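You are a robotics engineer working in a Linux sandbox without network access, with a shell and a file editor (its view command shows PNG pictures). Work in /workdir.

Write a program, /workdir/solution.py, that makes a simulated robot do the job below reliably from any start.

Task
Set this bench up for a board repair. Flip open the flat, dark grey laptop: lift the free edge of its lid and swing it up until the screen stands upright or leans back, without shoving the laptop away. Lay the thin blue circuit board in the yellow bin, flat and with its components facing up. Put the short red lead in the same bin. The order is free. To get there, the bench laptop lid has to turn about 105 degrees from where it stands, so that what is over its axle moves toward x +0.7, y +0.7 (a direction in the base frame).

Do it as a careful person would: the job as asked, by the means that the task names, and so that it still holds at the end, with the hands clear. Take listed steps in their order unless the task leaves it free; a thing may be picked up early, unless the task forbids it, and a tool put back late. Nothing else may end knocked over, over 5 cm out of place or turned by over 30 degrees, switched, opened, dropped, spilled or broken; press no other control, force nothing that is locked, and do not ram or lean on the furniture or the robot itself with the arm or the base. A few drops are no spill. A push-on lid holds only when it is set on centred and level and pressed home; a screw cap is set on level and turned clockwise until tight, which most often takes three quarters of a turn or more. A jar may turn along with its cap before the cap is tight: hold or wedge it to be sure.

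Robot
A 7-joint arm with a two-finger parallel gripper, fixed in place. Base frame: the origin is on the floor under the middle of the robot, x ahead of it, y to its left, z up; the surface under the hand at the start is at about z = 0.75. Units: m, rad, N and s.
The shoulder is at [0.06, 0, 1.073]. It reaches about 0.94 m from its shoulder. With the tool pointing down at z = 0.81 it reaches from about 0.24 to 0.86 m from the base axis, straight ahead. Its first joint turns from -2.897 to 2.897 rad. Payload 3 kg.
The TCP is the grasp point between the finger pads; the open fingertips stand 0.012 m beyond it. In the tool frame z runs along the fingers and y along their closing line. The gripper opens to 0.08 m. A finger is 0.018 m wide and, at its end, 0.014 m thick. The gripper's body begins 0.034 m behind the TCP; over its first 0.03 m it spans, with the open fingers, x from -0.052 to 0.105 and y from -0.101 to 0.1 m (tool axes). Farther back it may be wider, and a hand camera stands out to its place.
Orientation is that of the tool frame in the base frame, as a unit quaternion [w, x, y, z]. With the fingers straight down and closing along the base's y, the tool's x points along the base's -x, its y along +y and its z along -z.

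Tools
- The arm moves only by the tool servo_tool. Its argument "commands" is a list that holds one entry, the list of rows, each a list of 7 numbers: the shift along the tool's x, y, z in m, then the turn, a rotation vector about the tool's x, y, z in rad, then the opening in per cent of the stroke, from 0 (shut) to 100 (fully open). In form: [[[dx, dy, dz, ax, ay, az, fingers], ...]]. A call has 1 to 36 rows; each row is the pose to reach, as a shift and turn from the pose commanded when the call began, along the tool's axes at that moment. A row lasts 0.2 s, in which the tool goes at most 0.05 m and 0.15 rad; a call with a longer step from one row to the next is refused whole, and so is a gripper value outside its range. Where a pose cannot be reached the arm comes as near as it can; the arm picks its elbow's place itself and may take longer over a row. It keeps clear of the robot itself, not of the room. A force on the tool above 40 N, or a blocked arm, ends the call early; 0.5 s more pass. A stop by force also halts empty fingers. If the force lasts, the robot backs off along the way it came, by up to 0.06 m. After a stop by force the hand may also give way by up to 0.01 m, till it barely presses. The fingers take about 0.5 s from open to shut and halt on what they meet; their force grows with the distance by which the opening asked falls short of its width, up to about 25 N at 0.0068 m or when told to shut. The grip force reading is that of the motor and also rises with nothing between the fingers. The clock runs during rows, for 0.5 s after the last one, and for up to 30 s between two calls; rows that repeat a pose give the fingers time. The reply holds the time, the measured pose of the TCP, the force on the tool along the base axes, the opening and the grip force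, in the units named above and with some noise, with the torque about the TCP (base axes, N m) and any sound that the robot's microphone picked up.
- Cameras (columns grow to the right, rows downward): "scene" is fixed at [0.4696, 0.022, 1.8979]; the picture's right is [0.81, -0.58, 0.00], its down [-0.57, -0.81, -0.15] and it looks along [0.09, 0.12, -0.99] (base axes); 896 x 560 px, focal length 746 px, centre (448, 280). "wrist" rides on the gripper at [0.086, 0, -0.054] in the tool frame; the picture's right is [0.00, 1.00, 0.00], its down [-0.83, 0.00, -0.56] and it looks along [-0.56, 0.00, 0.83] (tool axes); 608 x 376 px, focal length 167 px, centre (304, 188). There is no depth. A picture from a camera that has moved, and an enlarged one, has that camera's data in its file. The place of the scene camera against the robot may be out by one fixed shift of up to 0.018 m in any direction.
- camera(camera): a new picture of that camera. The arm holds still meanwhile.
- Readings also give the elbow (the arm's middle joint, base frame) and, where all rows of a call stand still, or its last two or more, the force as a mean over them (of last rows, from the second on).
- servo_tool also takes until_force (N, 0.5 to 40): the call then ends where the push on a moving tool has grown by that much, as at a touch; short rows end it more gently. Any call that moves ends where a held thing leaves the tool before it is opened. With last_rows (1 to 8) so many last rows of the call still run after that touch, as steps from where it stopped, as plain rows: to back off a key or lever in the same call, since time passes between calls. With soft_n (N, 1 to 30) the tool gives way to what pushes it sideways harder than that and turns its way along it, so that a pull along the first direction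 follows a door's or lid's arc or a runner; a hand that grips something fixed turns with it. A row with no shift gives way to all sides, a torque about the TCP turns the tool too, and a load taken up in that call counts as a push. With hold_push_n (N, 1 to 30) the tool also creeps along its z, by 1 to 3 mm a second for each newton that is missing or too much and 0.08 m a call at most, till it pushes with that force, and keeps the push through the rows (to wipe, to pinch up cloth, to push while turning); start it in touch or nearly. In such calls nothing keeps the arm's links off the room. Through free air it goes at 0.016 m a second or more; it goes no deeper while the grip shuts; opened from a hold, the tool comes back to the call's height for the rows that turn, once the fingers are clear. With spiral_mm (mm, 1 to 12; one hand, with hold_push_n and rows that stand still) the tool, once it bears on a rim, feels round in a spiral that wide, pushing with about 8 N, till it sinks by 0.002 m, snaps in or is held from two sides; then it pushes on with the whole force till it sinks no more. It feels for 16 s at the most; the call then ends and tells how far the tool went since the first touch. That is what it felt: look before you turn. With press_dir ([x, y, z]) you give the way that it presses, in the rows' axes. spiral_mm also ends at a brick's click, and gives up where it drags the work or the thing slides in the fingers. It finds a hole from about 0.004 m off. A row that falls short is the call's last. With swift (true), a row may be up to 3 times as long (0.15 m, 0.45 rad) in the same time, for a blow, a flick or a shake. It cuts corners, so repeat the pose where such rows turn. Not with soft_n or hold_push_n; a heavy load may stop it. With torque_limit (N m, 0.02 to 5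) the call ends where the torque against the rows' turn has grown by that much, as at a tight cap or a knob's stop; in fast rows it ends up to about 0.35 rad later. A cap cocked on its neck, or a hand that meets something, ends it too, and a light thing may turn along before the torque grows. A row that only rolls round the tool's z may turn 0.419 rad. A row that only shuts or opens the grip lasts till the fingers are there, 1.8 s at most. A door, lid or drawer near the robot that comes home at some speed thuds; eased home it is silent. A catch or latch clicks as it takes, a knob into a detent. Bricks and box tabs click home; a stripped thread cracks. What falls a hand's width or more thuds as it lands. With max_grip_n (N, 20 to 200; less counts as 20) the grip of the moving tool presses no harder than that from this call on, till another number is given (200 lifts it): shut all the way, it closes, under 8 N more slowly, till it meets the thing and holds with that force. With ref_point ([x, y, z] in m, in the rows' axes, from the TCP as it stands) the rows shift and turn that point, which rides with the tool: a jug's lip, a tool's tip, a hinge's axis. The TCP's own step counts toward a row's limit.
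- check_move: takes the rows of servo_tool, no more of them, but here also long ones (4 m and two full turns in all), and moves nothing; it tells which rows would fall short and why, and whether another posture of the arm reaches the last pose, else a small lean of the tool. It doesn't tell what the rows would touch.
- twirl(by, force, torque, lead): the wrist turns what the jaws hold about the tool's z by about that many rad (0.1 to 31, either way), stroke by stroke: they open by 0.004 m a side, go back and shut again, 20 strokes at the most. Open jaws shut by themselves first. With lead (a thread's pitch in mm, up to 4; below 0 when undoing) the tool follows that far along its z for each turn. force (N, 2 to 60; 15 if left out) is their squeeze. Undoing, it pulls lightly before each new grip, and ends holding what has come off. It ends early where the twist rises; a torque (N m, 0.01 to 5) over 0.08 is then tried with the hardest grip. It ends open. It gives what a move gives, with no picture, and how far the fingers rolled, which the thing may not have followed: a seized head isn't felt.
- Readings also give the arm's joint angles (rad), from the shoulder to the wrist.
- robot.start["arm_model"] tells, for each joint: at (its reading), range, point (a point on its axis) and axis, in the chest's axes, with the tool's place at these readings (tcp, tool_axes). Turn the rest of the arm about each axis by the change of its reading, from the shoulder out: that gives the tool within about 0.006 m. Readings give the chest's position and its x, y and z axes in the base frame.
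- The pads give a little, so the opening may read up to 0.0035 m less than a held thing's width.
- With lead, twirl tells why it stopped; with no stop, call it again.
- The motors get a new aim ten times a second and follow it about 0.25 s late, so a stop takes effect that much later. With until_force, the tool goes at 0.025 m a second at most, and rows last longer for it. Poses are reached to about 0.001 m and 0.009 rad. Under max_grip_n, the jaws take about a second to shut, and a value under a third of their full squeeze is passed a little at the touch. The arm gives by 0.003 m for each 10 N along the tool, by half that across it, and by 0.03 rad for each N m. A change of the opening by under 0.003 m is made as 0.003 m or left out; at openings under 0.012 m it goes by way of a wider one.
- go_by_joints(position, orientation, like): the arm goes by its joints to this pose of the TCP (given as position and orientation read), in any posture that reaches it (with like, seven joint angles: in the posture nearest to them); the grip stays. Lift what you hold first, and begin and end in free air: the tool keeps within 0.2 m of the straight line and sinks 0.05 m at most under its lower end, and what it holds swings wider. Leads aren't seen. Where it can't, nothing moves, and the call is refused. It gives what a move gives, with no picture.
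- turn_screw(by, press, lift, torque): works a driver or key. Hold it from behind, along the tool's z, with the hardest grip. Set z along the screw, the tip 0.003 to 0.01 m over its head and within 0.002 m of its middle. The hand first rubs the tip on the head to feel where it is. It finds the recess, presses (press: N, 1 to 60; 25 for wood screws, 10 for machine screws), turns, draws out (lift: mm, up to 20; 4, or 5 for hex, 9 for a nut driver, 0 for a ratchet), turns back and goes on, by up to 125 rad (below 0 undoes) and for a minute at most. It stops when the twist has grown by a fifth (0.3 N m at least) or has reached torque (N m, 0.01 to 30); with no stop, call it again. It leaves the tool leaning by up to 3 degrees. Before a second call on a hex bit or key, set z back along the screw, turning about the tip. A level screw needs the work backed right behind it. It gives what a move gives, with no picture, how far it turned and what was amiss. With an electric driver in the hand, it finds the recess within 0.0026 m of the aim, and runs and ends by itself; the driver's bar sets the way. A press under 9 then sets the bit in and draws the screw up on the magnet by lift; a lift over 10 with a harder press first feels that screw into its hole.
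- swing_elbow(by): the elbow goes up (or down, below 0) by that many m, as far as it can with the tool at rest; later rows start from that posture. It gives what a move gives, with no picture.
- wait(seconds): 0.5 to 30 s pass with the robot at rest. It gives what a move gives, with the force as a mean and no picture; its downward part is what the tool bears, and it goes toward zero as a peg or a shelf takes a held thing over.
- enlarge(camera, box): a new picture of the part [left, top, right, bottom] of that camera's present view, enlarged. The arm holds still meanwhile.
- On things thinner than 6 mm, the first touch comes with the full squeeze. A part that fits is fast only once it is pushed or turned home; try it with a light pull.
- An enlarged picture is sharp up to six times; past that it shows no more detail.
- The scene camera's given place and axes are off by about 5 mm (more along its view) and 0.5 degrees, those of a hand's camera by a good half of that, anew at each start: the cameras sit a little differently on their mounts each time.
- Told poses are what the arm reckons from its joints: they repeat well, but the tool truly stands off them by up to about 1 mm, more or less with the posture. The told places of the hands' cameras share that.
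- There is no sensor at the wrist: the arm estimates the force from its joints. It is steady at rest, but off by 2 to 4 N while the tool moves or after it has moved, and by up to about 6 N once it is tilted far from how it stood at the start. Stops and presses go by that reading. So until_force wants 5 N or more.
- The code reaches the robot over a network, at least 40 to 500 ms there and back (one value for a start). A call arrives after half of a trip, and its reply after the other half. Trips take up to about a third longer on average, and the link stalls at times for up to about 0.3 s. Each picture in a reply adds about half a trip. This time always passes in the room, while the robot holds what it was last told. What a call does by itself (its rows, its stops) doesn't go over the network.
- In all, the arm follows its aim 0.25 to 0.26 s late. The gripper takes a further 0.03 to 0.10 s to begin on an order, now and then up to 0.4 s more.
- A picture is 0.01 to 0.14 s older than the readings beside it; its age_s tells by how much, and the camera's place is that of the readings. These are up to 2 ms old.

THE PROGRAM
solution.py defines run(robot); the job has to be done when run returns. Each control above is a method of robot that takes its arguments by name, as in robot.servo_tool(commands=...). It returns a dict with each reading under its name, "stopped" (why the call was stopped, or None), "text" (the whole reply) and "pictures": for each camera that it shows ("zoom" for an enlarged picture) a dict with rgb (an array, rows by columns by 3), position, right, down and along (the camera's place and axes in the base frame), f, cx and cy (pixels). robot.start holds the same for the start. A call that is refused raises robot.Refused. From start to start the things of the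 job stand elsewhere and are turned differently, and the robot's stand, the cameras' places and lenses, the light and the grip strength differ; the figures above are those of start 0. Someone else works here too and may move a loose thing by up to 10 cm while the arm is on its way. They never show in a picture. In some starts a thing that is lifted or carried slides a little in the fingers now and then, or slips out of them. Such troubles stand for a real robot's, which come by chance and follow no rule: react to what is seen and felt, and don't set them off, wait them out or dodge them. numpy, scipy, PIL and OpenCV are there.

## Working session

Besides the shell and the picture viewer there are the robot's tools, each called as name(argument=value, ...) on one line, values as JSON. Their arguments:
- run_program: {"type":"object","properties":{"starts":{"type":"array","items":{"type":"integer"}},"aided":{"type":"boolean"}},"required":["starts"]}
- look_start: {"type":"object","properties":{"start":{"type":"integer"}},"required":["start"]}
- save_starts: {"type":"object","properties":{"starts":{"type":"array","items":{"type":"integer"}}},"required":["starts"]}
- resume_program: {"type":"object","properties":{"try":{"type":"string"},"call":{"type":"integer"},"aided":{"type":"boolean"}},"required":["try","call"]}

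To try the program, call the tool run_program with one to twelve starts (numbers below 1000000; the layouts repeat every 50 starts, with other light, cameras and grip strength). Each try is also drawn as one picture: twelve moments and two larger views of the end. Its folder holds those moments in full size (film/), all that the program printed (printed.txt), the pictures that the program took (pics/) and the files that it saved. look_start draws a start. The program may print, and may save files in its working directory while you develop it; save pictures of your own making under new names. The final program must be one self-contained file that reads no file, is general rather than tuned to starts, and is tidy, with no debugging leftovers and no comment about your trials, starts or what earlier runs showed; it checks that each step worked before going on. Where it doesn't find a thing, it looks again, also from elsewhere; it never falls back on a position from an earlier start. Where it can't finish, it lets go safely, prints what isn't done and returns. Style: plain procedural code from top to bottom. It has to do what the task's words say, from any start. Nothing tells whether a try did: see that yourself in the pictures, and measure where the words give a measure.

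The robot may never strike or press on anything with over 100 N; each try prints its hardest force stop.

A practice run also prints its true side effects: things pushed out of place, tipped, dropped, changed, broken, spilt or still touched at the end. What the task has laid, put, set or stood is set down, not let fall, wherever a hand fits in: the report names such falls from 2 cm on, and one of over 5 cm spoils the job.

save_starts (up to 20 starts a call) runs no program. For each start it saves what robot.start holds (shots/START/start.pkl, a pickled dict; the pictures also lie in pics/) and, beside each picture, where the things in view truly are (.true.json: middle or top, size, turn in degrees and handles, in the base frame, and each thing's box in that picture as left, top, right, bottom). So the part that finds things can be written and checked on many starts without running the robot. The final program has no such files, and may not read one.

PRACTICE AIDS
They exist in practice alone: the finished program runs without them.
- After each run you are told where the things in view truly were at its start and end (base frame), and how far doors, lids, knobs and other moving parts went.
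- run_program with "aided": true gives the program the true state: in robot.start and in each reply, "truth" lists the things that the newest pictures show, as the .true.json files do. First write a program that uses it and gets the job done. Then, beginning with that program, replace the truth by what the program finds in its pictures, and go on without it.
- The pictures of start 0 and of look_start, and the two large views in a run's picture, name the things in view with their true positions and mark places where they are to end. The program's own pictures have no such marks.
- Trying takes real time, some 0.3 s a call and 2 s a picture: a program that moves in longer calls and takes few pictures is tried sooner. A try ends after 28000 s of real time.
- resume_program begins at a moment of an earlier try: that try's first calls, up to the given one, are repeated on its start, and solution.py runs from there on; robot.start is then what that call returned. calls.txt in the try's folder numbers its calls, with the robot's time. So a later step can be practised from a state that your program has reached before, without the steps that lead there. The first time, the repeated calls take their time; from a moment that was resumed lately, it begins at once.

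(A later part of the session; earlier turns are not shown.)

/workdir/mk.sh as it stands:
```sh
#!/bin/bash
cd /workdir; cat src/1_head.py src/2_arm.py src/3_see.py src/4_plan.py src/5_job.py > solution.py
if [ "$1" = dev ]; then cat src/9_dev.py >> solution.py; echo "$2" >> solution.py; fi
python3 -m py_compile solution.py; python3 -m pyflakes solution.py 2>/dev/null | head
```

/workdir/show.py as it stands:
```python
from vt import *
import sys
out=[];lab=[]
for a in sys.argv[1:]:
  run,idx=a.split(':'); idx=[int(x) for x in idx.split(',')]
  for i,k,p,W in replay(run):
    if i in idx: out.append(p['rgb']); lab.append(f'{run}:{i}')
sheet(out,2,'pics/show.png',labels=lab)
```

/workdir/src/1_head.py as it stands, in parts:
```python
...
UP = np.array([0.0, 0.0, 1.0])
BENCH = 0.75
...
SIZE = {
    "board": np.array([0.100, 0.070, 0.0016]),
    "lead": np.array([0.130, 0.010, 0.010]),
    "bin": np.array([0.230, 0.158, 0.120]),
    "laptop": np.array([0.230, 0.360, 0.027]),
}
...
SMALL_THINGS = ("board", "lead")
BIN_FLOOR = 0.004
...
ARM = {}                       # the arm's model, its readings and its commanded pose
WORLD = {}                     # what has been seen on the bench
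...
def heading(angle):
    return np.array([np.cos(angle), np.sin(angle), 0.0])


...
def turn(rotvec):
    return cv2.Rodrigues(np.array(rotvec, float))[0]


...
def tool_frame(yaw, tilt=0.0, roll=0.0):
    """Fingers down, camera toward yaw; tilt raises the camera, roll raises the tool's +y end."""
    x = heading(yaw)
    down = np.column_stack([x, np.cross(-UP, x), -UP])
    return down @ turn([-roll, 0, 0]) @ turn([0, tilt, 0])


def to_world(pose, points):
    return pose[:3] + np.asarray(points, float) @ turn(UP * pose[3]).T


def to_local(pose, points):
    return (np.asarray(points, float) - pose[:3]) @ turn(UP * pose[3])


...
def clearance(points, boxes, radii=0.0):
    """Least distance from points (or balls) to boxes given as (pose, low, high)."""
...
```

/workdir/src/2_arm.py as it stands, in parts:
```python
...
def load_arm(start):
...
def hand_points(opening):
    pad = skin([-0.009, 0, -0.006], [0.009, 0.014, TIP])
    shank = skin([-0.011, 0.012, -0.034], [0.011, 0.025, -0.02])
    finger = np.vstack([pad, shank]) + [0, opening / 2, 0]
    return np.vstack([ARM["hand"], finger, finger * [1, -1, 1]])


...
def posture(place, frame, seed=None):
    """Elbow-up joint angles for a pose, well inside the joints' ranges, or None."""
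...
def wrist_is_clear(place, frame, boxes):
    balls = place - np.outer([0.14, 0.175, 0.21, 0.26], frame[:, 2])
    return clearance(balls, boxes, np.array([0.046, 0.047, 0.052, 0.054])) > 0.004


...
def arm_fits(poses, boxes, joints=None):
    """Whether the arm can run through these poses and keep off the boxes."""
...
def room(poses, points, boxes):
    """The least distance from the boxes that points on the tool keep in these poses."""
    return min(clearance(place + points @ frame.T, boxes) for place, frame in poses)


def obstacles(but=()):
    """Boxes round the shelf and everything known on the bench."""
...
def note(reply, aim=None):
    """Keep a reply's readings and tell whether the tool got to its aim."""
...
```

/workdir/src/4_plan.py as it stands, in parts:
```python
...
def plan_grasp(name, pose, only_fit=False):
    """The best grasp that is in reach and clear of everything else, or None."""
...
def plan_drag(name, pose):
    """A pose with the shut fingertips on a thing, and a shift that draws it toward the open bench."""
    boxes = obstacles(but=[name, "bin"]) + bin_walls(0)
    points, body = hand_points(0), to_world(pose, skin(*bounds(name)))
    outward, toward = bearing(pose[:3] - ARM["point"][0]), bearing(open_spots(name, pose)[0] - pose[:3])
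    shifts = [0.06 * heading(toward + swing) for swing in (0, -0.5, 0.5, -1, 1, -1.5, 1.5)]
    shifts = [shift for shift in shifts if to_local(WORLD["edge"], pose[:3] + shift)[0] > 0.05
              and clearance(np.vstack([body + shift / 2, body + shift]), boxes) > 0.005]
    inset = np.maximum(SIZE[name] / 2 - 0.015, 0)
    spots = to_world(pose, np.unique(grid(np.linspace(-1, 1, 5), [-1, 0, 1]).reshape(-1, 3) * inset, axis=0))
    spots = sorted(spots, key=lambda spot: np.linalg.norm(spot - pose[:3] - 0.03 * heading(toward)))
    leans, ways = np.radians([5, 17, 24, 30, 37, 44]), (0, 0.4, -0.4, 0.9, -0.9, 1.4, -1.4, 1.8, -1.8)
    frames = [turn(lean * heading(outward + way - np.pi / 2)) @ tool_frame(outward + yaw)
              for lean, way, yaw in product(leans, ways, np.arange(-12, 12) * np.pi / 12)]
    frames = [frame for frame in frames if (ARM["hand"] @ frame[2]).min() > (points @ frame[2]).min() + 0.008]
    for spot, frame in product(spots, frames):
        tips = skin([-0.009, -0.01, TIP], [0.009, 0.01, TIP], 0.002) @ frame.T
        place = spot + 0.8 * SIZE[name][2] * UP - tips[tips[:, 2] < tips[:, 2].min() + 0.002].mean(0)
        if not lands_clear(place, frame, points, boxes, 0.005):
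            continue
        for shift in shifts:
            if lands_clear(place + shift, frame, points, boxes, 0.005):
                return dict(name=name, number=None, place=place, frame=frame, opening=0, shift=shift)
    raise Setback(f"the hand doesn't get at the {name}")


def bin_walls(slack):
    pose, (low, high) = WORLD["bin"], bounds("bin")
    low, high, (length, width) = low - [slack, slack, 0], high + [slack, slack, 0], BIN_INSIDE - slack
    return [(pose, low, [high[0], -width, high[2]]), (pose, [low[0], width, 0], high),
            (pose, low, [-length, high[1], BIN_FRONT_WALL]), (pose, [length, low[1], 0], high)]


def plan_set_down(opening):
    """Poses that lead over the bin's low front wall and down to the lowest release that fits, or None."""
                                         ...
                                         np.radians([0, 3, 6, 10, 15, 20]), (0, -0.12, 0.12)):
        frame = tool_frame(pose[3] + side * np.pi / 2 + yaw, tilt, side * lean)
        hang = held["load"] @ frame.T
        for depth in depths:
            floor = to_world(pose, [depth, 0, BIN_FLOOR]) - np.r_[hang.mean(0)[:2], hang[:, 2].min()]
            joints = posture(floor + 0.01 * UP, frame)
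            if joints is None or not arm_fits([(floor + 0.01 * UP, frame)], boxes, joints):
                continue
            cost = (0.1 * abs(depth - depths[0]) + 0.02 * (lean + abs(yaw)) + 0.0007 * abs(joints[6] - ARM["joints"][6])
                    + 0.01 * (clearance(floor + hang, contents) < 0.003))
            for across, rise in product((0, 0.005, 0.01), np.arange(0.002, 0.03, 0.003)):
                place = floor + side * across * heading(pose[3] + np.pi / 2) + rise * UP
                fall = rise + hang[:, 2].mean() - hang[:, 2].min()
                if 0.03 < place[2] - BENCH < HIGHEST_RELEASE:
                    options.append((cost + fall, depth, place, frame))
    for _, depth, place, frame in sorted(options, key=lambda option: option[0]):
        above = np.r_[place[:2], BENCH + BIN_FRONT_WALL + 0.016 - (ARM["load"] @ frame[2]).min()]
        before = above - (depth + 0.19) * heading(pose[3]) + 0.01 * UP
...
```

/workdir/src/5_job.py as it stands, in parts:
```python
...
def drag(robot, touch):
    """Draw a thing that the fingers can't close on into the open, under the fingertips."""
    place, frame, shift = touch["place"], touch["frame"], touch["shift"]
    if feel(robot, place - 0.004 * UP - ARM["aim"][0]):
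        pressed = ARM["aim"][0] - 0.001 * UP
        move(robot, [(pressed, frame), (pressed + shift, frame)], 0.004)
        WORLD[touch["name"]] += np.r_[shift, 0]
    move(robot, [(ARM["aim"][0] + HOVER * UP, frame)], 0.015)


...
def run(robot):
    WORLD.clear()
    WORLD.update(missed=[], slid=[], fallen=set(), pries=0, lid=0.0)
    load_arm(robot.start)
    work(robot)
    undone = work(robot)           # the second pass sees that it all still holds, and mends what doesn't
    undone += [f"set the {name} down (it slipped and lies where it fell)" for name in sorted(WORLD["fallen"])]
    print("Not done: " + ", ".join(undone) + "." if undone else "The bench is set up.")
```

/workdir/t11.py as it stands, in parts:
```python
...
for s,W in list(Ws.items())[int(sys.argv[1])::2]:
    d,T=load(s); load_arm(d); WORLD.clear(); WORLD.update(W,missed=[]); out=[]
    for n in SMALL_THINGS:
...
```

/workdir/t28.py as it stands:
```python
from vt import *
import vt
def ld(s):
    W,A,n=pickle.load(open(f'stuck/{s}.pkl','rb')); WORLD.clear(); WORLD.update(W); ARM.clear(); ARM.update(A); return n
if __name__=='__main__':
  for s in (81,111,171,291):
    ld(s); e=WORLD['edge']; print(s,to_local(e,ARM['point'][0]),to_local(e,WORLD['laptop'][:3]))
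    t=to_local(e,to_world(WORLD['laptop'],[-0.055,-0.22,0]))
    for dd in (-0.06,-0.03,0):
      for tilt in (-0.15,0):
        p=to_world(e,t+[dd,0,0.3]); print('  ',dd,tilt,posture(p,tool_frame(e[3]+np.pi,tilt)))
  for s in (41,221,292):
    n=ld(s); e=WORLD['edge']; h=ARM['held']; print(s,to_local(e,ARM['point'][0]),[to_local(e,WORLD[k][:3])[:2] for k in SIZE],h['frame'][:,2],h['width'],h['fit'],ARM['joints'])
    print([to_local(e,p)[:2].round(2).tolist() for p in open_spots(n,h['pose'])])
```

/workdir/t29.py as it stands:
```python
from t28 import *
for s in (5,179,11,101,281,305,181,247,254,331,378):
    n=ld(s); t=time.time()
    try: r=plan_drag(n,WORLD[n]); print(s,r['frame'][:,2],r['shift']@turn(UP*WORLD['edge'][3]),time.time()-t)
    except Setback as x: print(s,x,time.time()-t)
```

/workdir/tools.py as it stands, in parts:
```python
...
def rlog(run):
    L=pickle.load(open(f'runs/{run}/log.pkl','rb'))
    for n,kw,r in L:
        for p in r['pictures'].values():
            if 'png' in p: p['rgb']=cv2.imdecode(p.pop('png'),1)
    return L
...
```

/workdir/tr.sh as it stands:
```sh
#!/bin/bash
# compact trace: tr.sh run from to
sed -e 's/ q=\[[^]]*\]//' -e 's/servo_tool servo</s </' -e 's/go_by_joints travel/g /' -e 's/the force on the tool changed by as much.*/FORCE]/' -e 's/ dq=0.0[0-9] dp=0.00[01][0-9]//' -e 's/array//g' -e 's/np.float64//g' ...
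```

```bash
cd /workdir && ./tr.sh 027_start53 | grep -A8 "plan_drag" | tail -12; echo; ./tr.sh 027_start76 | grep -e "bin" -e set_down -e SETB | grep -v "^[0-9]* [sg] " | cut -c1-170
```

```text
   # settle board err 0.4 0.4 -0.6 share 0.92 gap 0.5
11 s <feel<drag<drag t=21.1 p=[0.6105, 0.0913, 0.7649] F=[0.8, -0.7, 1.9] op=0.0 [stopped: stopped in row 23: FORCE]
--
   # plan_drag [ 0.3896  0.1168 -0.9135] [-0.0472  0.001   0.0224] [-0.0188 -0.057   0.    ] from [0.9183 0.2574 0.75   0.3765] (0.7s)
43 s <set_grip<hover_over<stow t=74.7 p=[0.6785, 0.3366, 0.9702] F=[0.8, 3.1, 0.5] op=0.0
44 g <hover_over<stow t=78.6 p=[0.5509, 0.2083, 1.1097] F=[0.8, 2.7, -0.7] op=0.0
45 g <hover_over<stow t=83.0 p=[0.8033, 0.1701, 0.8421] F=[-2.2, 1.4, 2.3] op=0.0
46 g <hover_over<stow t=84.7 p=[0.8738, 0.241, 0.8422] F=[0.0, 3.0, 0.4] op=0.0
47 camera look<hover_over<stow
   # locate lead True err -0.4 -0.5 -0.6 share 0.89 z=0.09 (0.3s)
48 s <move<hover_over<stow t=86.5 p=[0.8738, 0.2405, 0.7925] F=[0.2, 2.4, 2.8] op=0.0
49 camera look<hover_over<stow

   # locate bin True err 0.6 0.3 -0.2 share 0.99 z=0.43 (1.0s)
   # locate bin True err 0.9 -0.0 0.1 share 0.99 z=0.30 (1.0s)
   # locate bin True err 0.7 -2.0 -1.1 share 0.97 z=0.22 (1.1s)
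   # locate bin True err 0.2 3.1 1.6 share 0.96 z=0.22 (1.1s)
   # SETBACK the board is not where it was seen
   # locate bin True err -0.3 -3.2 -2.1 share 0.97 z=0.22 (1.1s)
   # plan_set_down None None (0.0s)
   # plan_set_down [-0.002   0.0282  0.034 ] [ 0.      0.2419 -0.9703] (3.0s)
59 camera look<approach_bin<lay_in_bin<stow
   # settle bin err 1.4 -0.6 -0.1 share 0.31 gap 4.8
   # plan_set_down [-0.002   0.0282  0.034 ] [-0.      0.2419 -0.9703] (2.7s)
   # locate bin False  share 0.80 z=0.22 (0.8s)
   # locate bin True err 0.9 0.2 -0.5 share 0.97 z=0.22 (1.1s)
   # locate bin True err 0.8 0.6 -0.5 share 0.97 z=0.22 (1.1s)
   # plan_set_down [-0.0645 -0.0373  0.0402] [ 0.033  -0.2737 -0.9613] (1.7s)
96 camera look<approach_bin<lay_in_bin<stow
   # settle bin err 1.8 -2.4 0.1 share 0.36 gap 3.7
   # plan_set_down [-0.069   0.0364  0.0471] [-0.      0.342  -0.9397] (1.8s)
   # locate bin True err 7.3 1.3 -0.5 share 0.82 z=0.22 (1.1s)
   # locate bin False  share 0.71 z=0.22 (1.1s)
   # locate bin False  share 0.72 z=0.22 (1.1s)
```

```bash
cd /workdir && ./tr.sh 027_start53 49 54; ./tr.sh 027_start76 88 106; ./tr.sh 027_start76 14 45
```

```text
49 camera look<hover_over<stow
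   # settle lead err 0.8 -0.3 -0.7 share 0.89 gap 2.0
50 s <feel<drag<drag t=91.6 p=[0.8745, 0.2407, 0.775] F=[-0.1, 0.3, 1.7] op=0.0 [stopped: stopped in row 21: FORCE]
51 s <move<drag<drag t=95.6 p=[0.8553, 0.1845, 0.7746] F=[-0.8, 2.4, -0.3] op=0.0
52 s <move<drag<drag t=97.2 p=[0.8546, 0.1841, 0.8437] F=[-2.2, 1.1, -0.6] op=0.0
53 camera look<drag<stow
54 s <set_grip<let_go<stow t=99.0 p=[0.8547, 0.1843, 0.8438] F=[-2.2, 1.2, -0.3] op=0.08
88 camera look<hover_over<stow
   # settle lead err -2.7 0.6 -0.2 share 0.77 gap 2.8
89 s <move<pick_up<stow t=142.0 p=[0.6253, -0.057, 0.7679] F=[0.7, -0.5, -0.6] op=0.0241
90 s <feel<pick_up<stow t=144.1 p=[0.6255, -0.0568, 0.7638] F=[-0.2, -0.2, 0.5] op=0.0241 [stopped: stopped in row 7: FORCE]
91 s <move<pick_up<stow t=144.8 p=[0.6254, -0.0567, 0.7638] F=[-0.8, 0.0, -0.6] op=0.0241
92 s <set_grip<pick_up<stow t=146.2 p=[0.6255, -0.0567, 0.7638] F=[-0.8, 0.0, -0.6] op=0.0056
93 s <move<pick_up<stow t=147.9 p=[0.6251, -0.0576, 0.8327] F=[0.8, -0.4, -1.1] op=0.0056
94 camera look<pick_up<stow
   # check_hold ok True fit (([ 0.0765,  0.0025, -0.    ]), (0.7593360995850622)) load centre [-0.0404 -0.      0.0048] true [-0.0409  0.0005  0.006 ] tilt 0 (0.1s)
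   # plan_set_down [-0.0645 -0.0373  0.0402] [ 0.033  -0.2737 -0.9613] (1.7s)
95 g <approach_bin<lay_in_bin<stow t=151.5 p=[0.5278, 0.0899, 0.8789] F=[1.0, 0.8, -1.8] op=0.0056
96 camera look<approach_bin<lay_in_bin<stow
   # check_hold ok True fit (([ 0.0781,  0.0027, -0.0002]), (0.7385892116182573)) load centre [-0.0404 -0.      0.0048] true [-0.0411  0.0003  0.0058] tilt 12 (0.1s)
   # settle bin err 1.8 -2.4 0.1 share 0.36 gap 3.7
   # plan_set_down [-0.069   0.0364  0.0471] [-0.      0.342  -0.9397] (1.8s)
97 g <lay_in_bin<stow t=154.8 p=[0.5278, 0.0907, 0.9497] F=[0.6, -0.2, -0.3] op=0.0056
98 g <lay_in_bin<stow t=159.2 p=[0.4718, 0.1276, 0.9156] F=[-0.6, -0.3, 0.1] op=0.0056 dq=0.11 dp=0.0003
99 g <lay_in_bin<stow t=160.1 p=[0.4724, 0.1276, 0.8863] F=[-0.3, -0.2, -0.9] op=0.0056 dq=0.11 dp=0.0008
100 s <move<lay_in_bin<stow t=162.8 p=[0.5443, 0.2246, 0.8123] F=[0.2, 0.1, -0.2] op=0.0056
101 s <lay_in_bin<stow t=164.2 p=[0.5445, 0.2252, 0.7975] F=[-0.5, 1.6, -0.2] op=0.0056
102 s <set_grip<let_go<lay_in_bin t=165.6 p=[0.5445, 0.2252, 0.7975] F=[-0.5, 1.6, 0.0] op=0.0157
103 s <move<lay_in_bin<stow t=167.3 p=[0.5442, 0.2244, 0.8756] F=[-1.0, -1.1, -0.5] op=0.0157
104 s <move<lay_in_bin<stow t=168.9 p=[0.4719, 0.1275, 0.8855] F=[-0.8, 0.7, -0.4] op=0.0157
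105 s <set_grip<let_go<stow t=170.5 p=[0.472, 0.1277, 0.8857] F=[-0.8, 1.2, -1.3] op=0.0795
106 g <look_at<find<stow t=172.5 p=[0.608, 0.2641, 0.97] F=[-0.2, 0.4, -1.6] op=0.0795
14 camera look<drag<stow
15 s <set_grip<let_go<stow t=27.0 p=[0.5446, 0.0687, 0.834] F=[-0.4, -0.1, -0.8] op=0.0801
16 g <look_at<find<stow t=28.6 p=[0.4838, 0.0223, 0.9697] F=[-0.1, 0.2, -0.4] op=0.0801
17 camera look<look_at<find<stow
   # calibrate [ 0.0013 -0.0023 -0.0055] 0.93 (0.4s)
   # locate bin True err 0.2 3.1 1.6 share 0.96 z=0.22 (1.1s)
   # locate board True err 0.5 -0.3 0.1 share 0.80 z=0.22 (0.3s)
   # plan_grasp board {'place': ([0.5448, 0.1016, 0.7665]), 'opening': (0.022), 'fit': np.False_} [-0.1808  0.6707 -0.7193] (0.1s)
18 s <set_grip<hover_over<stow t=32.1 p=[0.4838, 0.0221, 0.9697] F=[0.1, 0.2, -0.8] op=0.0221
19 g <hover_over<stow t=34.7 p=[0.5448, 0.1014, 0.8368] F=[0.4, -0.3, 1.0] op=0.0221
20 camera look<hover_over<stow
   # locate board True err -0.6 0.4 -0.0 share 0.56 z=0.09 (0.3s)
21 s <move<hover_over<stow t=36.3 p=[0.5452, 0.1014, 0.7866] F=[1.0, -0.7, 0.4] op=0.0221
22 camera look<hover_over<stow
   # settle board err -0.2 0.7 0.1 share 0.50 gap 1.3
   # SETBACK the board is not where it was seen
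23 s <back_off<back_off t=37.8 p=[0.5444, 0.102, 0.84] F=[1.2, -0.6, 0.6] op=0.0221
24 s <set_grip<let_go<stow t=39.5 p=[0.5446, 0.1018, 0.84] F=[0.2, -0.4, -0.1] op=0.0801
25 g <look_at<find<stow t=42.0 p=[0.4833, 0.0232, 0.9704] F=[-0.2, 1.5, -0.7] op=0.0801
26 camera look<look_at<find<stow
   # calibrate [ 0.0016 -0.0026 -0.0059] 0.94 (0.4s)
   # locate bin True err -0.3 -3.2 -2.1 share 0.97 z=0.22 (1.1s)
   # locate board True err 0.7 -0.2 -0.0 share 0.79 z=0.22 (0.3s)
   # plan_grasp board {'place': ([0.5312, 0.0449, 0.7626]), 'opening': 0.08, 'fit': False} [-0.018   0.0674 -0.9976] (0.2s)
27 g <hover_over<stow t=47.5 p=[0.5314, 0.0452, 0.8326] F=[0.7, -0.4, 0.4] op=0.0801
28 camera look<hover_over<stow
   # calibrate [ 0.0018 -0.0023 -0.0055] 0.97 (0.4s)
   # locate board True err -0.6 0.7 0.1 share 0.81 z=0.08 (0.2s)
29 s <move<hover_over<stow t=49.5 p=[0.5318, 0.045, 0.7825] F=[0.3, -0.2, -0.7] op=0.0801
30 camera look<hover_over<stow
   # settle board err -0.6 0.7 0.4 share 0.83 gap 2.0
31 s <move<pick_up<stow t=51.0 p=[0.5308, 0.0452, 0.7669] F=[0.1, -1.0, -1.3] op=0.0801
32 s <feel<pick_up<stow t=53.0 p=[0.5309, 0.0451, 0.7636] F=[-1.5, 0.1, 0.4] op=0.0801 [stopped: stopped in row 7: FORCE]
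33 s <move<pick_up<stow t=53.7 p=[0.5308, 0.045, 0.7636] F=[-1.7, 0.1, 0.2] op=0.0801
34 s <set_grip<pick_up<stow t=55.1 p=[0.5308, 0.045, 0.7636] F=[-1.6, 0.1, 0.1] op=0.0689
35 s <move<pick_up<stow t=56.9 p=[0.5309, 0.0446, 0.832] F=[-0.6, -0.1, -2.1] op=0.0689
36 camera look<pick_up<stow
   # check_hold ok False fit None load centre [0.0191 0.     0.0132] true [ 0.0197 -0.0007  0.0084] tilt 0 (0.0s)
   # plan_set_down None None (0.0s)
37 g <lay_on_bench<stow t=59.0 p=[0.7173, -0.0457, 0.8325] F=[-0.6, -1.0, 0.0] op=0.0689
38 g <lay_on_bench<stow t=60.0 p=[0.7457, -0.0178, 0.8323] F=[-0.5, 0.1, -1.3] op=0.0689
39 s <move<lay_on_bench<stow t=61.5 p=[0.7462, -0.0177, 0.7679] F=[0.1, -0.4, -0.7] op=0.0689
40 s <feel<lay_on_bench<stow t=63.8 p=[0.7464, -0.0176, 0.7639] F=[-1.1, -2.3, -0.3] op=0.0689 [stopped: stopped in row 7: FORCE]
41 s <set_grip<let_go<lay_on_bench t=65.2 p=[0.7465, -0.0177, 0.7639] F=[-1.2, -2.4, -0.3] op=0.0798
42 s <move<lay_on_bench<stow t=66.5 p=[0.7458, -0.0172, 0.8319] F=[1.1, 0.3, -0.6] op=0.0798
43 g <look_at<find<stow t=70.1 p=[0.6978, -0.04, 0.9698] F=[0.3, -1.5, -0.3] op=0.0798
44 camera look<look_at<find<stow
   # locate board True err 0.4 -1.1 -0.4 share 0.83 z=0.22 (0.3s)
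   # plan_grasp board {'place': ([0.7594, 0.0384, 0.7642]), 'opening': (0.022), 'fit': True} [-0.0176  0.0675 -0.9976] (0.0s)
45 s <set_grip<hover_over<stow t=72.1 p=[0.6978, -0.0401, 0.9697] F=[0.4, -1.5, -0.4] op=0.0221
```

View /workdir/runs/027_start76/film.png

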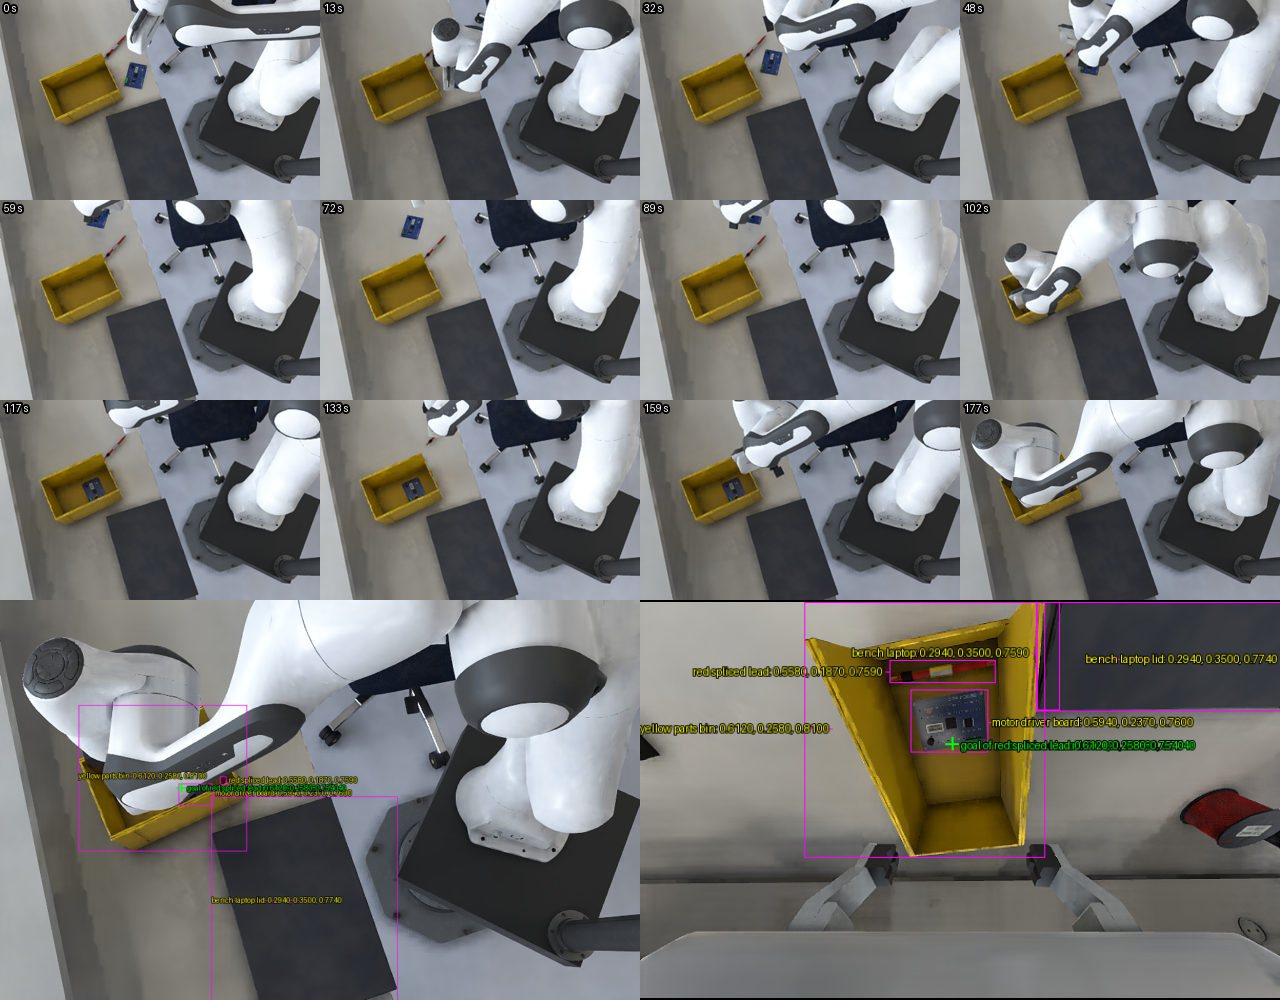

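```bash
cd /workdir && grep find_clutter runs/027_start76/trace.txt; grep -h "plan_set_down \[" runs/02[0-7]*/trace.txt | sed 's/[][]/ /g' | awk '{printf "%.3f\n",$5}' | sort | uniq -c; python3 show.py 027_start76:3,96
```

```text
   # find_clutter edge [0.4211 0.0712 0.75   0.7748] [(array([ 0.112, -0.756]), array([ 0.3  , -0.472])), (array([0.364, 0.496]), array([0.464, 0.596])), (array([0.404, 0.664]), array([0.496, 0.836]))] (0.0s)
      6 0.034
    125 0.037
      2 0.040
      1 0.047
```

View /workdir/pics/show.png

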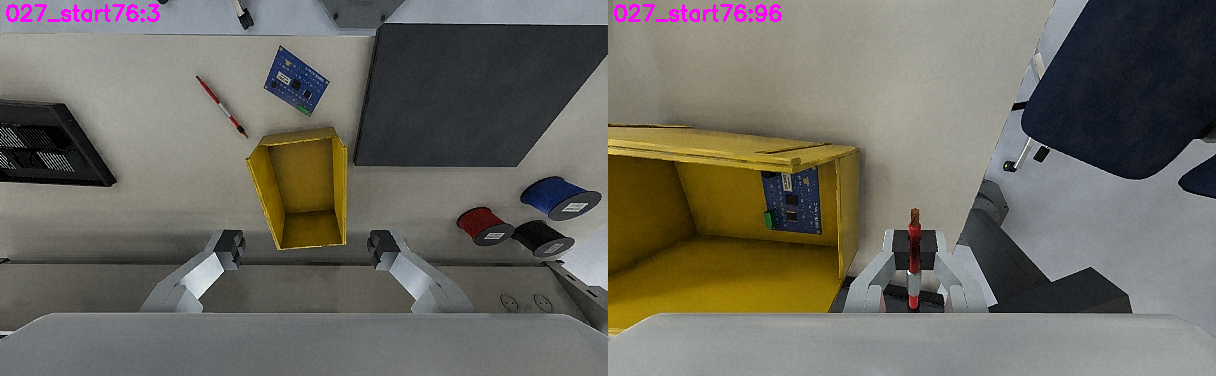

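```bash
cd /workdir && cat > t31.py <<'EOF'
from vt import *
import vt,collections
L=rlog('027_start76'); load_arm(L[0][2]); note(L[95][2])
e=np.array([0.4211,0.0712,0.75,0.7748])
WORLD.update(edge=e,bin=np.array([.612,.258,BENCH,np.radians(53)]),laptop=np.array([.294,.35,BENCH,np.pi/4]),board=np.array([.594,.237,BENCH+.004,np.radians(-37)]),lead=np.array([.634,-.018,BENCH,np.radians(-102)]),lid=0,missed=[],clutter=[])
g=plan_grasp('lead',WORLD['lead']); ARM.update(held=g,load=g['load'])
for dy in (0,-.0024,.002):
  for board in (-.03,0):
    WORLD['bin']=np.array([.612,.258,BENCH,np.radians(53)]); WORLD['board'][:2]=to_world(WORLD['bin'],[board,0,0])[:2]; WORLD['bin'][:3]=to_world(WORLD['bin'],[0,dy,0])
    w=plan_set_down(0.0156); print(dy,board,to_local(WORLD['bin'],w[2][0]),w[2][1][:,2]@turn(UP*WORLD['bin'][3]),posture(*w[0]),posture(*w[2]))
pose=WORLD['bin']; boxes = bin_walls(0.003) + obstacles(but=["bin", *SMALL_THINGS]); points = np.vstack([hand_points(.0156), g["load"]])
for side in (-1,1):
  for tilt in (12,14,16,18,20):
    f=tool_frame(pose[3]+side*np.pi/2,np.radians(tilt)); p=to_world(pose,[-.069,side*.038,.0366]); above=np.r_[p[:2],BENCH+.115]; before=above-.121*heading(pose[3])+.01*UP
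    way=[(x,f) for x in (*np.linspace(p,above,4),(above+before)/2,before)]
    print(side,tilt,round(room(way[:1],points,boxes),4),round(room(way,points,boxes),4),arm_fits(way,boxes),[wrist_is_clear(*x,boxes) for x in way[:1]],posture(*way[0]),posture(*way[-1]))
EOF
python3 t31.py
```

```text
0 -0.03 [-0.0645 -0.0373  0.0402] [ 0.033  -0.2737 -0.9613] [ 0.1483  0.1335  0.      2.565  -0.6695  0.281  -1.8366] [ 0.303   0.535   0.      2.1794 -0.7262  0.3106 -1.6308]
0 0 [-0.069  -0.0381  0.0366] [ 0.     -0.2419 -0.9703] [ 0.1557  0.1392  0.      2.557  -0.5785  0.3235 -1.8009] [ 0.308   0.5394  0.      2.1746 -0.6225  0.3452 -1.6082]
-0.0024 -0.03 [-0.0645 -0.0373  0.0402] [ 0.033  -0.2737 -0.9613] [ 0.1449  0.1369  0.      2.5606 -0.6661  0.281  -1.8433] [ 0.2998  0.5373  0.      2.1755 -0.7227  0.311  -1.6375]
-0.0024 0 [-0.069  -0.0381  0.0366] [ 0.     -0.2419 -0.9703] [ 0.1523  0.1426  0.      2.5524 -0.5758  0.3237 -1.807 ] [ 0.3048  0.5418  0.      2.1704 -0.6195  0.3459 -1.6145]
0.002 -0.03 [-0.0645 -0.0373  0.0402] [ 0.033  -0.2737 -0.9613] [ 0.1512  0.1307  0.      2.5687 -0.6722  0.2811 -1.831 ] [ 0.3057  0.5331  0.      2.1827 -0.7291  0.3103 -1.6251]
0.002 0 [-0.069  -0.0381  0.0366] [ 0.     -0.2419 -0.9703] [ 0.1586  0.1364  0.      2.5609 -0.5807  0.3233 -1.7958] [ 0.3107  0.5375  0.      2.178  -0.625   0.3446 -1.603 ]
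-1 12 0.0024 0.0024 True [np.True_] [ 0.3134  0.5374  0.      2.1782 -0.5227  0.3479 -1.6965] [ 0.1692  0.1156  0.      2.5606 -0.4521  0.3537 -1.9103]
-1 14 0.003 0.003 True [np.True_] [ 0.3108  0.5375  0.      2.1781 -0.6251  0.3446 -1.6027] [ 0.1636  0.1149  0.      2.5647 -0.554   0.3393 -1.8193]
-1 16 0.0029 0.0029 True [np.True_] [ 0.3094  0.5379  0.      2.1762 -0.7257  0.3458 -1.5098] [ 0.1583  0.1148  0.      2.5662 -0.6597  0.3298 -1.7243]
-1 18 0.0024 0.0024 True [np.True_] [ 0.3094  0.5384  0.      2.1731 -0.8221  0.3512 -1.4198] [ 0.1541  0.1152  0.      2.5654 -0.7663  0.3252 -1.6275]
-1 20 0.0014 0.0014 True [np.True_] [ 0.3114  0.5392  0.      2.1687 -0.9124  0.3613 -1.3342] [ 0.1514  0.1157  0.      2.5627 -0.872   0.3255 -1.5303]
1 12 0.0024 0.0024 True [np.True_] [0.4179 0.5    0.     2.1868 0.3363 0.5838 0.7703] [0.2743 0.0675 0.     2.5512 0.2701 0.6687 0.6954]
1 14 0.003 0.003 True [np.True_] [0.4099 0.5064 0.     2.1702 0.3709 0.62   0.7359] [0.2649 0.0771 0.     2.5336 0.2994 0.7048 0.665 ]
1 16 0.0029 0.0029 True [np.True_] [0.4013 0.5135 0.     2.1533 0.4017 0.6568 0.7052] [0.2551 0.0874 0.     2.5158 0.3257 0.7413 0.6373]
1 18 0.0024 0.0024 True [np.True_] [0.3922 0.5213 0.     2.136  0.4291 0.6942 0.6775] [0.2449 0.0985 0.     2.4977 0.3494 0.778  0.612 ]
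1 20 0.0014 0.0014 True [np.True_] [0.3827 0.5298 0.     2.1183 0.4536 0.7318 0.6526] [0.2344 0.1103 0.     2.4793 0.3707 0.8149 0.5889]
```

```bash
cd /workdir && grep -l plan_drag runs/*/trace.txt | tr '\n' ' '; python3 - <<'EOF'
s=open('src/4_plan.py').read()
s=s.replace('''    spots = sorted(spots, key=lambda spot: np.linalg.norm(spot - pose[:3] - 0.03 * heading(toward)))
''','''    costs = [np.linalg.norm(spot - pose[:3] - 0.03 * heading(toward)) + WORLD["dragged"].count((name, index))
             for index, spot in enumerate(spots)]
''')
s=s.replace('''    for spot, frame in product(spots, frames):
''','''    for index, frame in product(np.argsort(costs), frames):
''')
s=s.replace('''        place = spot + 0.8 * SIZE''','''        place = spots[index] + 0.8 * SIZE''')
s=s.replace('''dict(name=name, number=None, place=place, frame=frame, opening=0, shift=shift)''','''dict(name=name, number=None, index=index, place=place, frame=frame, opening=0, shift=shift)''')
s=s.replace('''            cost = (0.1 * abs(depth - depths[0]) + 0.02 * (lean + abs(yaw)) + 0.0007 * abs(joints[6] - ARM["joints"][6])
                    + 0.01 * (clearance(floor + hang, contents) < 0.003))''','''            footprint = (floor + hang) * [1, 1, 0] + (BENCH + BIN_FLOOR) * UP
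            cost = (0.1 * abs(depth - depths[0]) + 0.02 * (lean + abs(yaw)) + 0.0007 * abs(joints[6] - ARM["joints"][6])
                    + 0.01 * (clearance(footprint, contents) < 0.003))''')
open('src/4_plan.py','w').write(s)
s=open('src/5_job.py').read()
s=s.replace('''    place, frame, shift = touch["place"], touch["frame"], touch["shift"]
''','''    place, frame, shift = touch["place"], touch["frame"], touch["shift"]
    WORLD["dragged"].append((touch["name"], touch["index"]))
''').replace("missed=[], slid=[],","missed=[], slid=[], dragged=[],")
open('src/5_job.py','w').write(s)
EOF
sed -i 's/WORLD.update(W,missed=\[\])/WORLD.update(W,missed=[],dragged=[])/' t11.py; sed -i 's/WORLD.update(W);/WORLD.update(W,dragged=[]);/' t28.py; ./mk.sh dev; python3 t31.py | head -6; python3 t29.py | head -3; (python3 t11.py 0 > f0.txt & python3 t11.py 1 > f1.txt; wait); sort -n f0.txt f1.txt | sed 's/ set [0-9.]*s//g' | cut -c1-250
```

```text
runs/013_start4/trace.txt runs/016_start0/trace.txt runs/016_start15/trace.txt runs/016_start3/trace.txt runs/016_start8/trace.txt runs/027_start53/trace.txt runs/027_start59/trace.txt runs/027_start65/trace.txt runs/027_start76/trace.txt 0 -0.03 [-0.069  -0.0381  0.0366] [ 0.     -0.2419 -0.9703] [ 0.1557  0.1392  0.      2.557  -0.5785  0.3235 -1.8009] [ 0.308   0.5394  0.      2.1746 -0.6225  0.3452 -1.6082]
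0 0 [-0.069  -0.0381  0.0366] [ 0.     -0.2419 -0.9703] [ 0.1557  0.1392  0.      2.557  -0.5785  0.3235 -1.8009] [ 0.308   0.5394  0.      2.1746 -0.6225  0.3452 -1.6082]
-0.0024 -0.03 [-0.069  -0.0381  0.0366] [ 0.     -0.2419 -0.9703] [ 0.1523  0.1426  0.      2.5524 -0.5758  0.3237 -1.807 ] [ 0.3048  0.5418  0.      2.1704 -0.6195  0.3459 -1.6145]
-0.0024 0 [-0.069  -0.0381  0.0366] [ 0.     -0.2419 -0.9703] [ 0.1523  0.1426  0.      2.5524 -0.5758  0.3237 -1.807 ] [ 0.3048  0.5418  0.      2.1704 -0.6195  0.3459 -1.6145]
0.002 -0.03 [-0.069  -0.0381  0.0366] [ 0.     -0.2419 -0.9703] [ 0.1586  0.1364  0.      2.5609 -0.5807  0.3233 -1.7958] [ 0.3107  0.5375  0.      2.178  -0.625   0.3446 -1.603 ]
0.002 0 [-0.069  -0.0381  0.0366] [ 0.     -0.2419 -0.9703] [ 0.1586  0.1364  0.      2.5609 -0.5807  0.3233 -1.7958] [ 0.3107  0.5375  0.      2.178  -0.625   0.3446 -1.603 ]
5 [ 0.2706  0.1107 -0.9563] [-0.0599 -0.0039  0.    ] 0.8176069259643555
179 [ 0.2477  0.1553 -0.9563] [-0.0572  0.0181  0.    ] 0.861945390701294
11 the hand doesn't get at the lead 4.212534427642822
0 board z [0.12] dq7 -1.0 c [ 0.    -0.005  0.017] tcp [-0.028 -0.033  0.037] | lead w0.007 rest z [0.08] dq7 2.2 z [0.12] dq7 0.0 c [-0.069 -0.     0.022] tcp [-0.069 -0.038  0.037]
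1 board z [0.12, 0.12] dq7 -1.2 c [ 0.    -0.005  0.017] tcp [-0.028 -0.033  0.037] | lead w0.007 rest z [0.08] dq7 0.3 z [0.12] dq7 0.4 c [-0.069 -0.     0.022] tcp [-0.069 -0.038  0.037]
2 board z [0.12] dq7 -1.2 c [-0.01  -0.005  0.017] tcp [-0.038 -0.033  0.037] | lead w0.007 rest z [0.08, 0.08] dq7 0.8 z [0.11, 0.12] dq7 0.7 c [-0.069 -0.     0.022] tcp [-0.069 -0.038  0.037]
3 board z [0.12] dq7 0.2 c [ 0.    -0.005  0.017] tcp [-0.028 -0.033  0.037] | lead w0.007 rest z [0.08] dq7 -0.8 z [0.08, 0.12] dq7 -1.1 c [-0.069 -0.     0.022] tcp [-0.069 -0.038  0.037]
4 board z [0.12] dq7 0.9 c [ 0.    -0.005  0.017] tcp [-0.028 -0.033  0.037] | lead w0.007 rest z [0.08, 0.08] dq7 0.1 z [0.11, 0.12] dq7 0.7 c [-0.069  0.     0.022] tcp [-0.069 -0.038  0.037]
5 board z [0.11, 0.12] dq7 -0.9 c [-0.03   0.     0.015] tcp [-0.002  0.028  0.034] | lead z [0.11, 0.12] dq7 0.4 c [-0.069 -0.     0.022] tcp [-0.069  0.038  0.037]
6 board w0.008 rest z [0.09] dq7 0.6 z [0.11, 0.12] dq7 1.5 c [ 0.    -0.005  0.017] tcp [-0.028 -0.033  0.037] | lead w0.007 rest z [0.08, 0.08] dq7 0.0 z [0.12] dq7 0.5 c [-0.069 -0.     0.022] tcp [-0.069 -0.038  0.037]
7 board z [0.11, 0.12] dq7 -1.1 c [-0.03  -0.     0.015] tcp [-0.002  0.028  0.034] | lead z [0.12] dq7 1.3 c [-0.069 -0.     0.022] tcp [-0.069 -0.038  0.037]
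8 board w0.022 rest z [0.09, 0.09] dq7 -1.1 z [0.12, 0.12] dq7 -2.7 c [ 0.    -0.005  0.017] tcp [-0.028 -0.033  0.037] | lead z [0.12] dq7 -0.2 c [-0.069  0.     0.022] tcp [-0.069  0.038  0.037]
9 board w0.008 rest z [0.08] dq7 0.3 z [0.11, 0.12] dq7 1.7 c [ 0.    -0.005  0.017] tcp [-0.028 -0.033  0.037] | lead w0.007 rest z [0.08] dq7 -0.1 z [0.12] dq7 0.1 c [-0.069  0.     0.022] tcp [-0.069 -0.038  0.037]
10 board z [0.11, 0.12] dq7 1.3 c [ 0.    -0.005  0.017] tcp [-0.028 -0.033  0.037] | lead z [0.11, 0.12] dq7 1.5 c [-0.069 -0.     0.022] tcp [-0.069 -0.038  0.037]
11 board z [0.12] dq7 -0.0 c [ 0.    -0.005  0.017] tcp [-0.028 -0.033  0.037] | lead w0.007 rest z [0.08, 0.08] dq7 -0.3 z [0.12] dq7 -1.4 c [-0.069 -0.     0.022] tcp [-0.069 -0.038  0.037]
12 board w0.008 rest z [0.08] dq7 0.6 z [0.1, 0.12] dq7 -0.6 c [-0.03   0.     0.015] tcp [-0.002  0.028  0.034] | lead z [0.12] dq7 0.2 c [-0.069 -0.     0.022] tcp [-0.069  0.038  0.037]
13 board z [0.12] dq7 -0.5 c [ 0.    -0.005  0.017] tcp [-0.028 -0.033  0.037] | lead z [0.12] dq7 1.2 c [-0.069 -0.     0.022] tcp [-0.069  0.038  0.037]
14 board z [0.12] dq7 -0.1 c [ 0.    -0.005  0.017] tcp [-0.028 -0.033  0.037] | lead z [0.12] dq7 -0.0 c [-0.069 -0.     0.022] tcp [-0.069 -0.038  0.037]
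15 board z [0.12] dq7 -1.7 c [ 0.    -0.005  0.017] tcp [-0.028 -0.033  0.037] | NOGRASP
16 board w0.008 rest z [0.08] dq7 0.6 z [0.12] dq7 1.0 c [ 0.    -0.005  0.017] tcp [-0.028 -0.033  0.037] | lead w0.007 rest z [0.08] dq7 -0.3 z [0.12] dq7 -0.7 c [-0.069 -0.     0.022] tcp [-0.069 -0.038  0.037]
17 board z [0.11, 0.12] dq7 -0.6 c [-0.03  -0.     0.015] tcp [-0.002  0.028  0.034] | lead z [0.12] dq7 -0.6 c [-0.069 -0.     0.022] tcp [-0.069 -0.038  0.037]
18 board z [0.11, 0.12] dq7 -0.8 c [ 0.    -0.005  0.017] tcp [-0.028 -0.033  0.037] | lead z [0.12] dq7 0.2 c [-0.069 -0.     0.022] tcp [-0.069  0.038  0.037]
19 board w0.008 rest z [0.09] dq7 -0.1 z [0.11, 0.12] dq7 -0.9 c [-0.03   0.     0.015] tcp [-0.002  0.028  0.034] | lead w0.007 rest z [0.08] dq7 0.1 z [0.12] dq7 0.9 c [-0.069  0.     0.022] tcp [-0.069 -0.038  0.037]
20 board z [0.11, 0.12] dq7 1.2 c [ 0.    -0.005  0.017] tcp [-0.028 -0.033  0.037] | lead z [0.11, 0.12, 0.12] dq7 -1.3 c [-0.069 -0.     0.022] tcp [-0.069 -0.038  0.037]
21 board w0.008 rest z [0.08] dq7 0.5 z [0.15, 0.15, 0.12] dq7 1.6 c [ 0.    -0.005  0.017] tcp [-0.028 -0.033  0.037] | lead z [0.19, 0.12] dq7 -0.5 c [-0.069 -0.     0.022] tcp [-0.069 -0.038  0.037]
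22 board w0.022 rest z [0.08] dq7 0.6 z [0.11, 0.19, 0.12] dq7 -2.2 c [ 0.    -0.005  0.017] tcp [-0.028 -0.033  0.037] | lead w0.007 rest z [0.08] dq7 -0.1 z [0.11, 0.12] dq7 1.4 c [-0.069 -0.     0.022] tcp [-0.069 -0.038  0.037]
23 board w0.008 rest z [0.08] dq7 0.4 z [0.11, 0.12] dq7 1.2 c [ 0.    -0.005  0.017] tcp [-0.028 -0.033  0.037] | lead z [0.12] dq7 0.3 c [-0.069 -0.     0.022] tcp [-0.069 -0.038  0.037]
24 board z [0.12] dq7 -0.4 c [ 0.    -0.005  0.017] tcp [-0.028 -0.033  0.037] | lead w0.007 rest z [0.08] dq7 -0.0 z [0.12] dq7 1.1 c [-0.069 -0.     0.022] tcp [-0.069  0.038  0.037]
25 board w0.022 rest z [0.08] dq7 0.5 z [0.15, 0.12] dq7 1.6 c [ 0.    -0.005  0.017] tcp [-0.028 -0.033  0.037] | lead w0.007 rest z [0.09] dq7 -0.6 z [0.12, 0.12] dq7 -1.0 c [-0.069 -0.     0.022] tcp [-0.069 -0.038  0.037]
26 board w0.070 rest z [0.15, 0.15, 0.08] dq7 0.1 z [0.08, 0.11, 0.11] dq7 -0.6 c [-0.03   0.     0.015] tcp [-0.002  0.028  0.034] | lead z [0.11, 0.12] dq7 -0.6 c [-0.069 -0.     0.022] tcp [-0.069 -0.038  0.037]
27 board z [0.12] dq7 -0.5 c [ 0.    -0.005  0.017] tcp [-0.028 -0.033  0.037] | lead z [0.11, 0.12] dq7 0.5 c [-0.069 -0.     0.022] tcp [-0.069 -0.038  0.037]
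28 board z [0.11, 0.12] dq7 1.3 c [ 0.    -0.005  0.017] tcp [-0.028 -0.033  0.037] | lead z [0.08, 0.15, 0.12] dq7 1.2 c [-0.069 -0.     0.022] tcp [-0.069 -0.038  0.037]
29 board z [0.11, 0.12] dq7 1.1 c [ 0.    -0.005  0.017] tcp [-0.028 -0.033  0.037] | lead w0.007 rest z [0.08] dq7 -0.1 z [0.11, 0.12] dq7 1.6 c [-0.069  0.     0.022] tcp [-0.069 -0.038  0.037]
```

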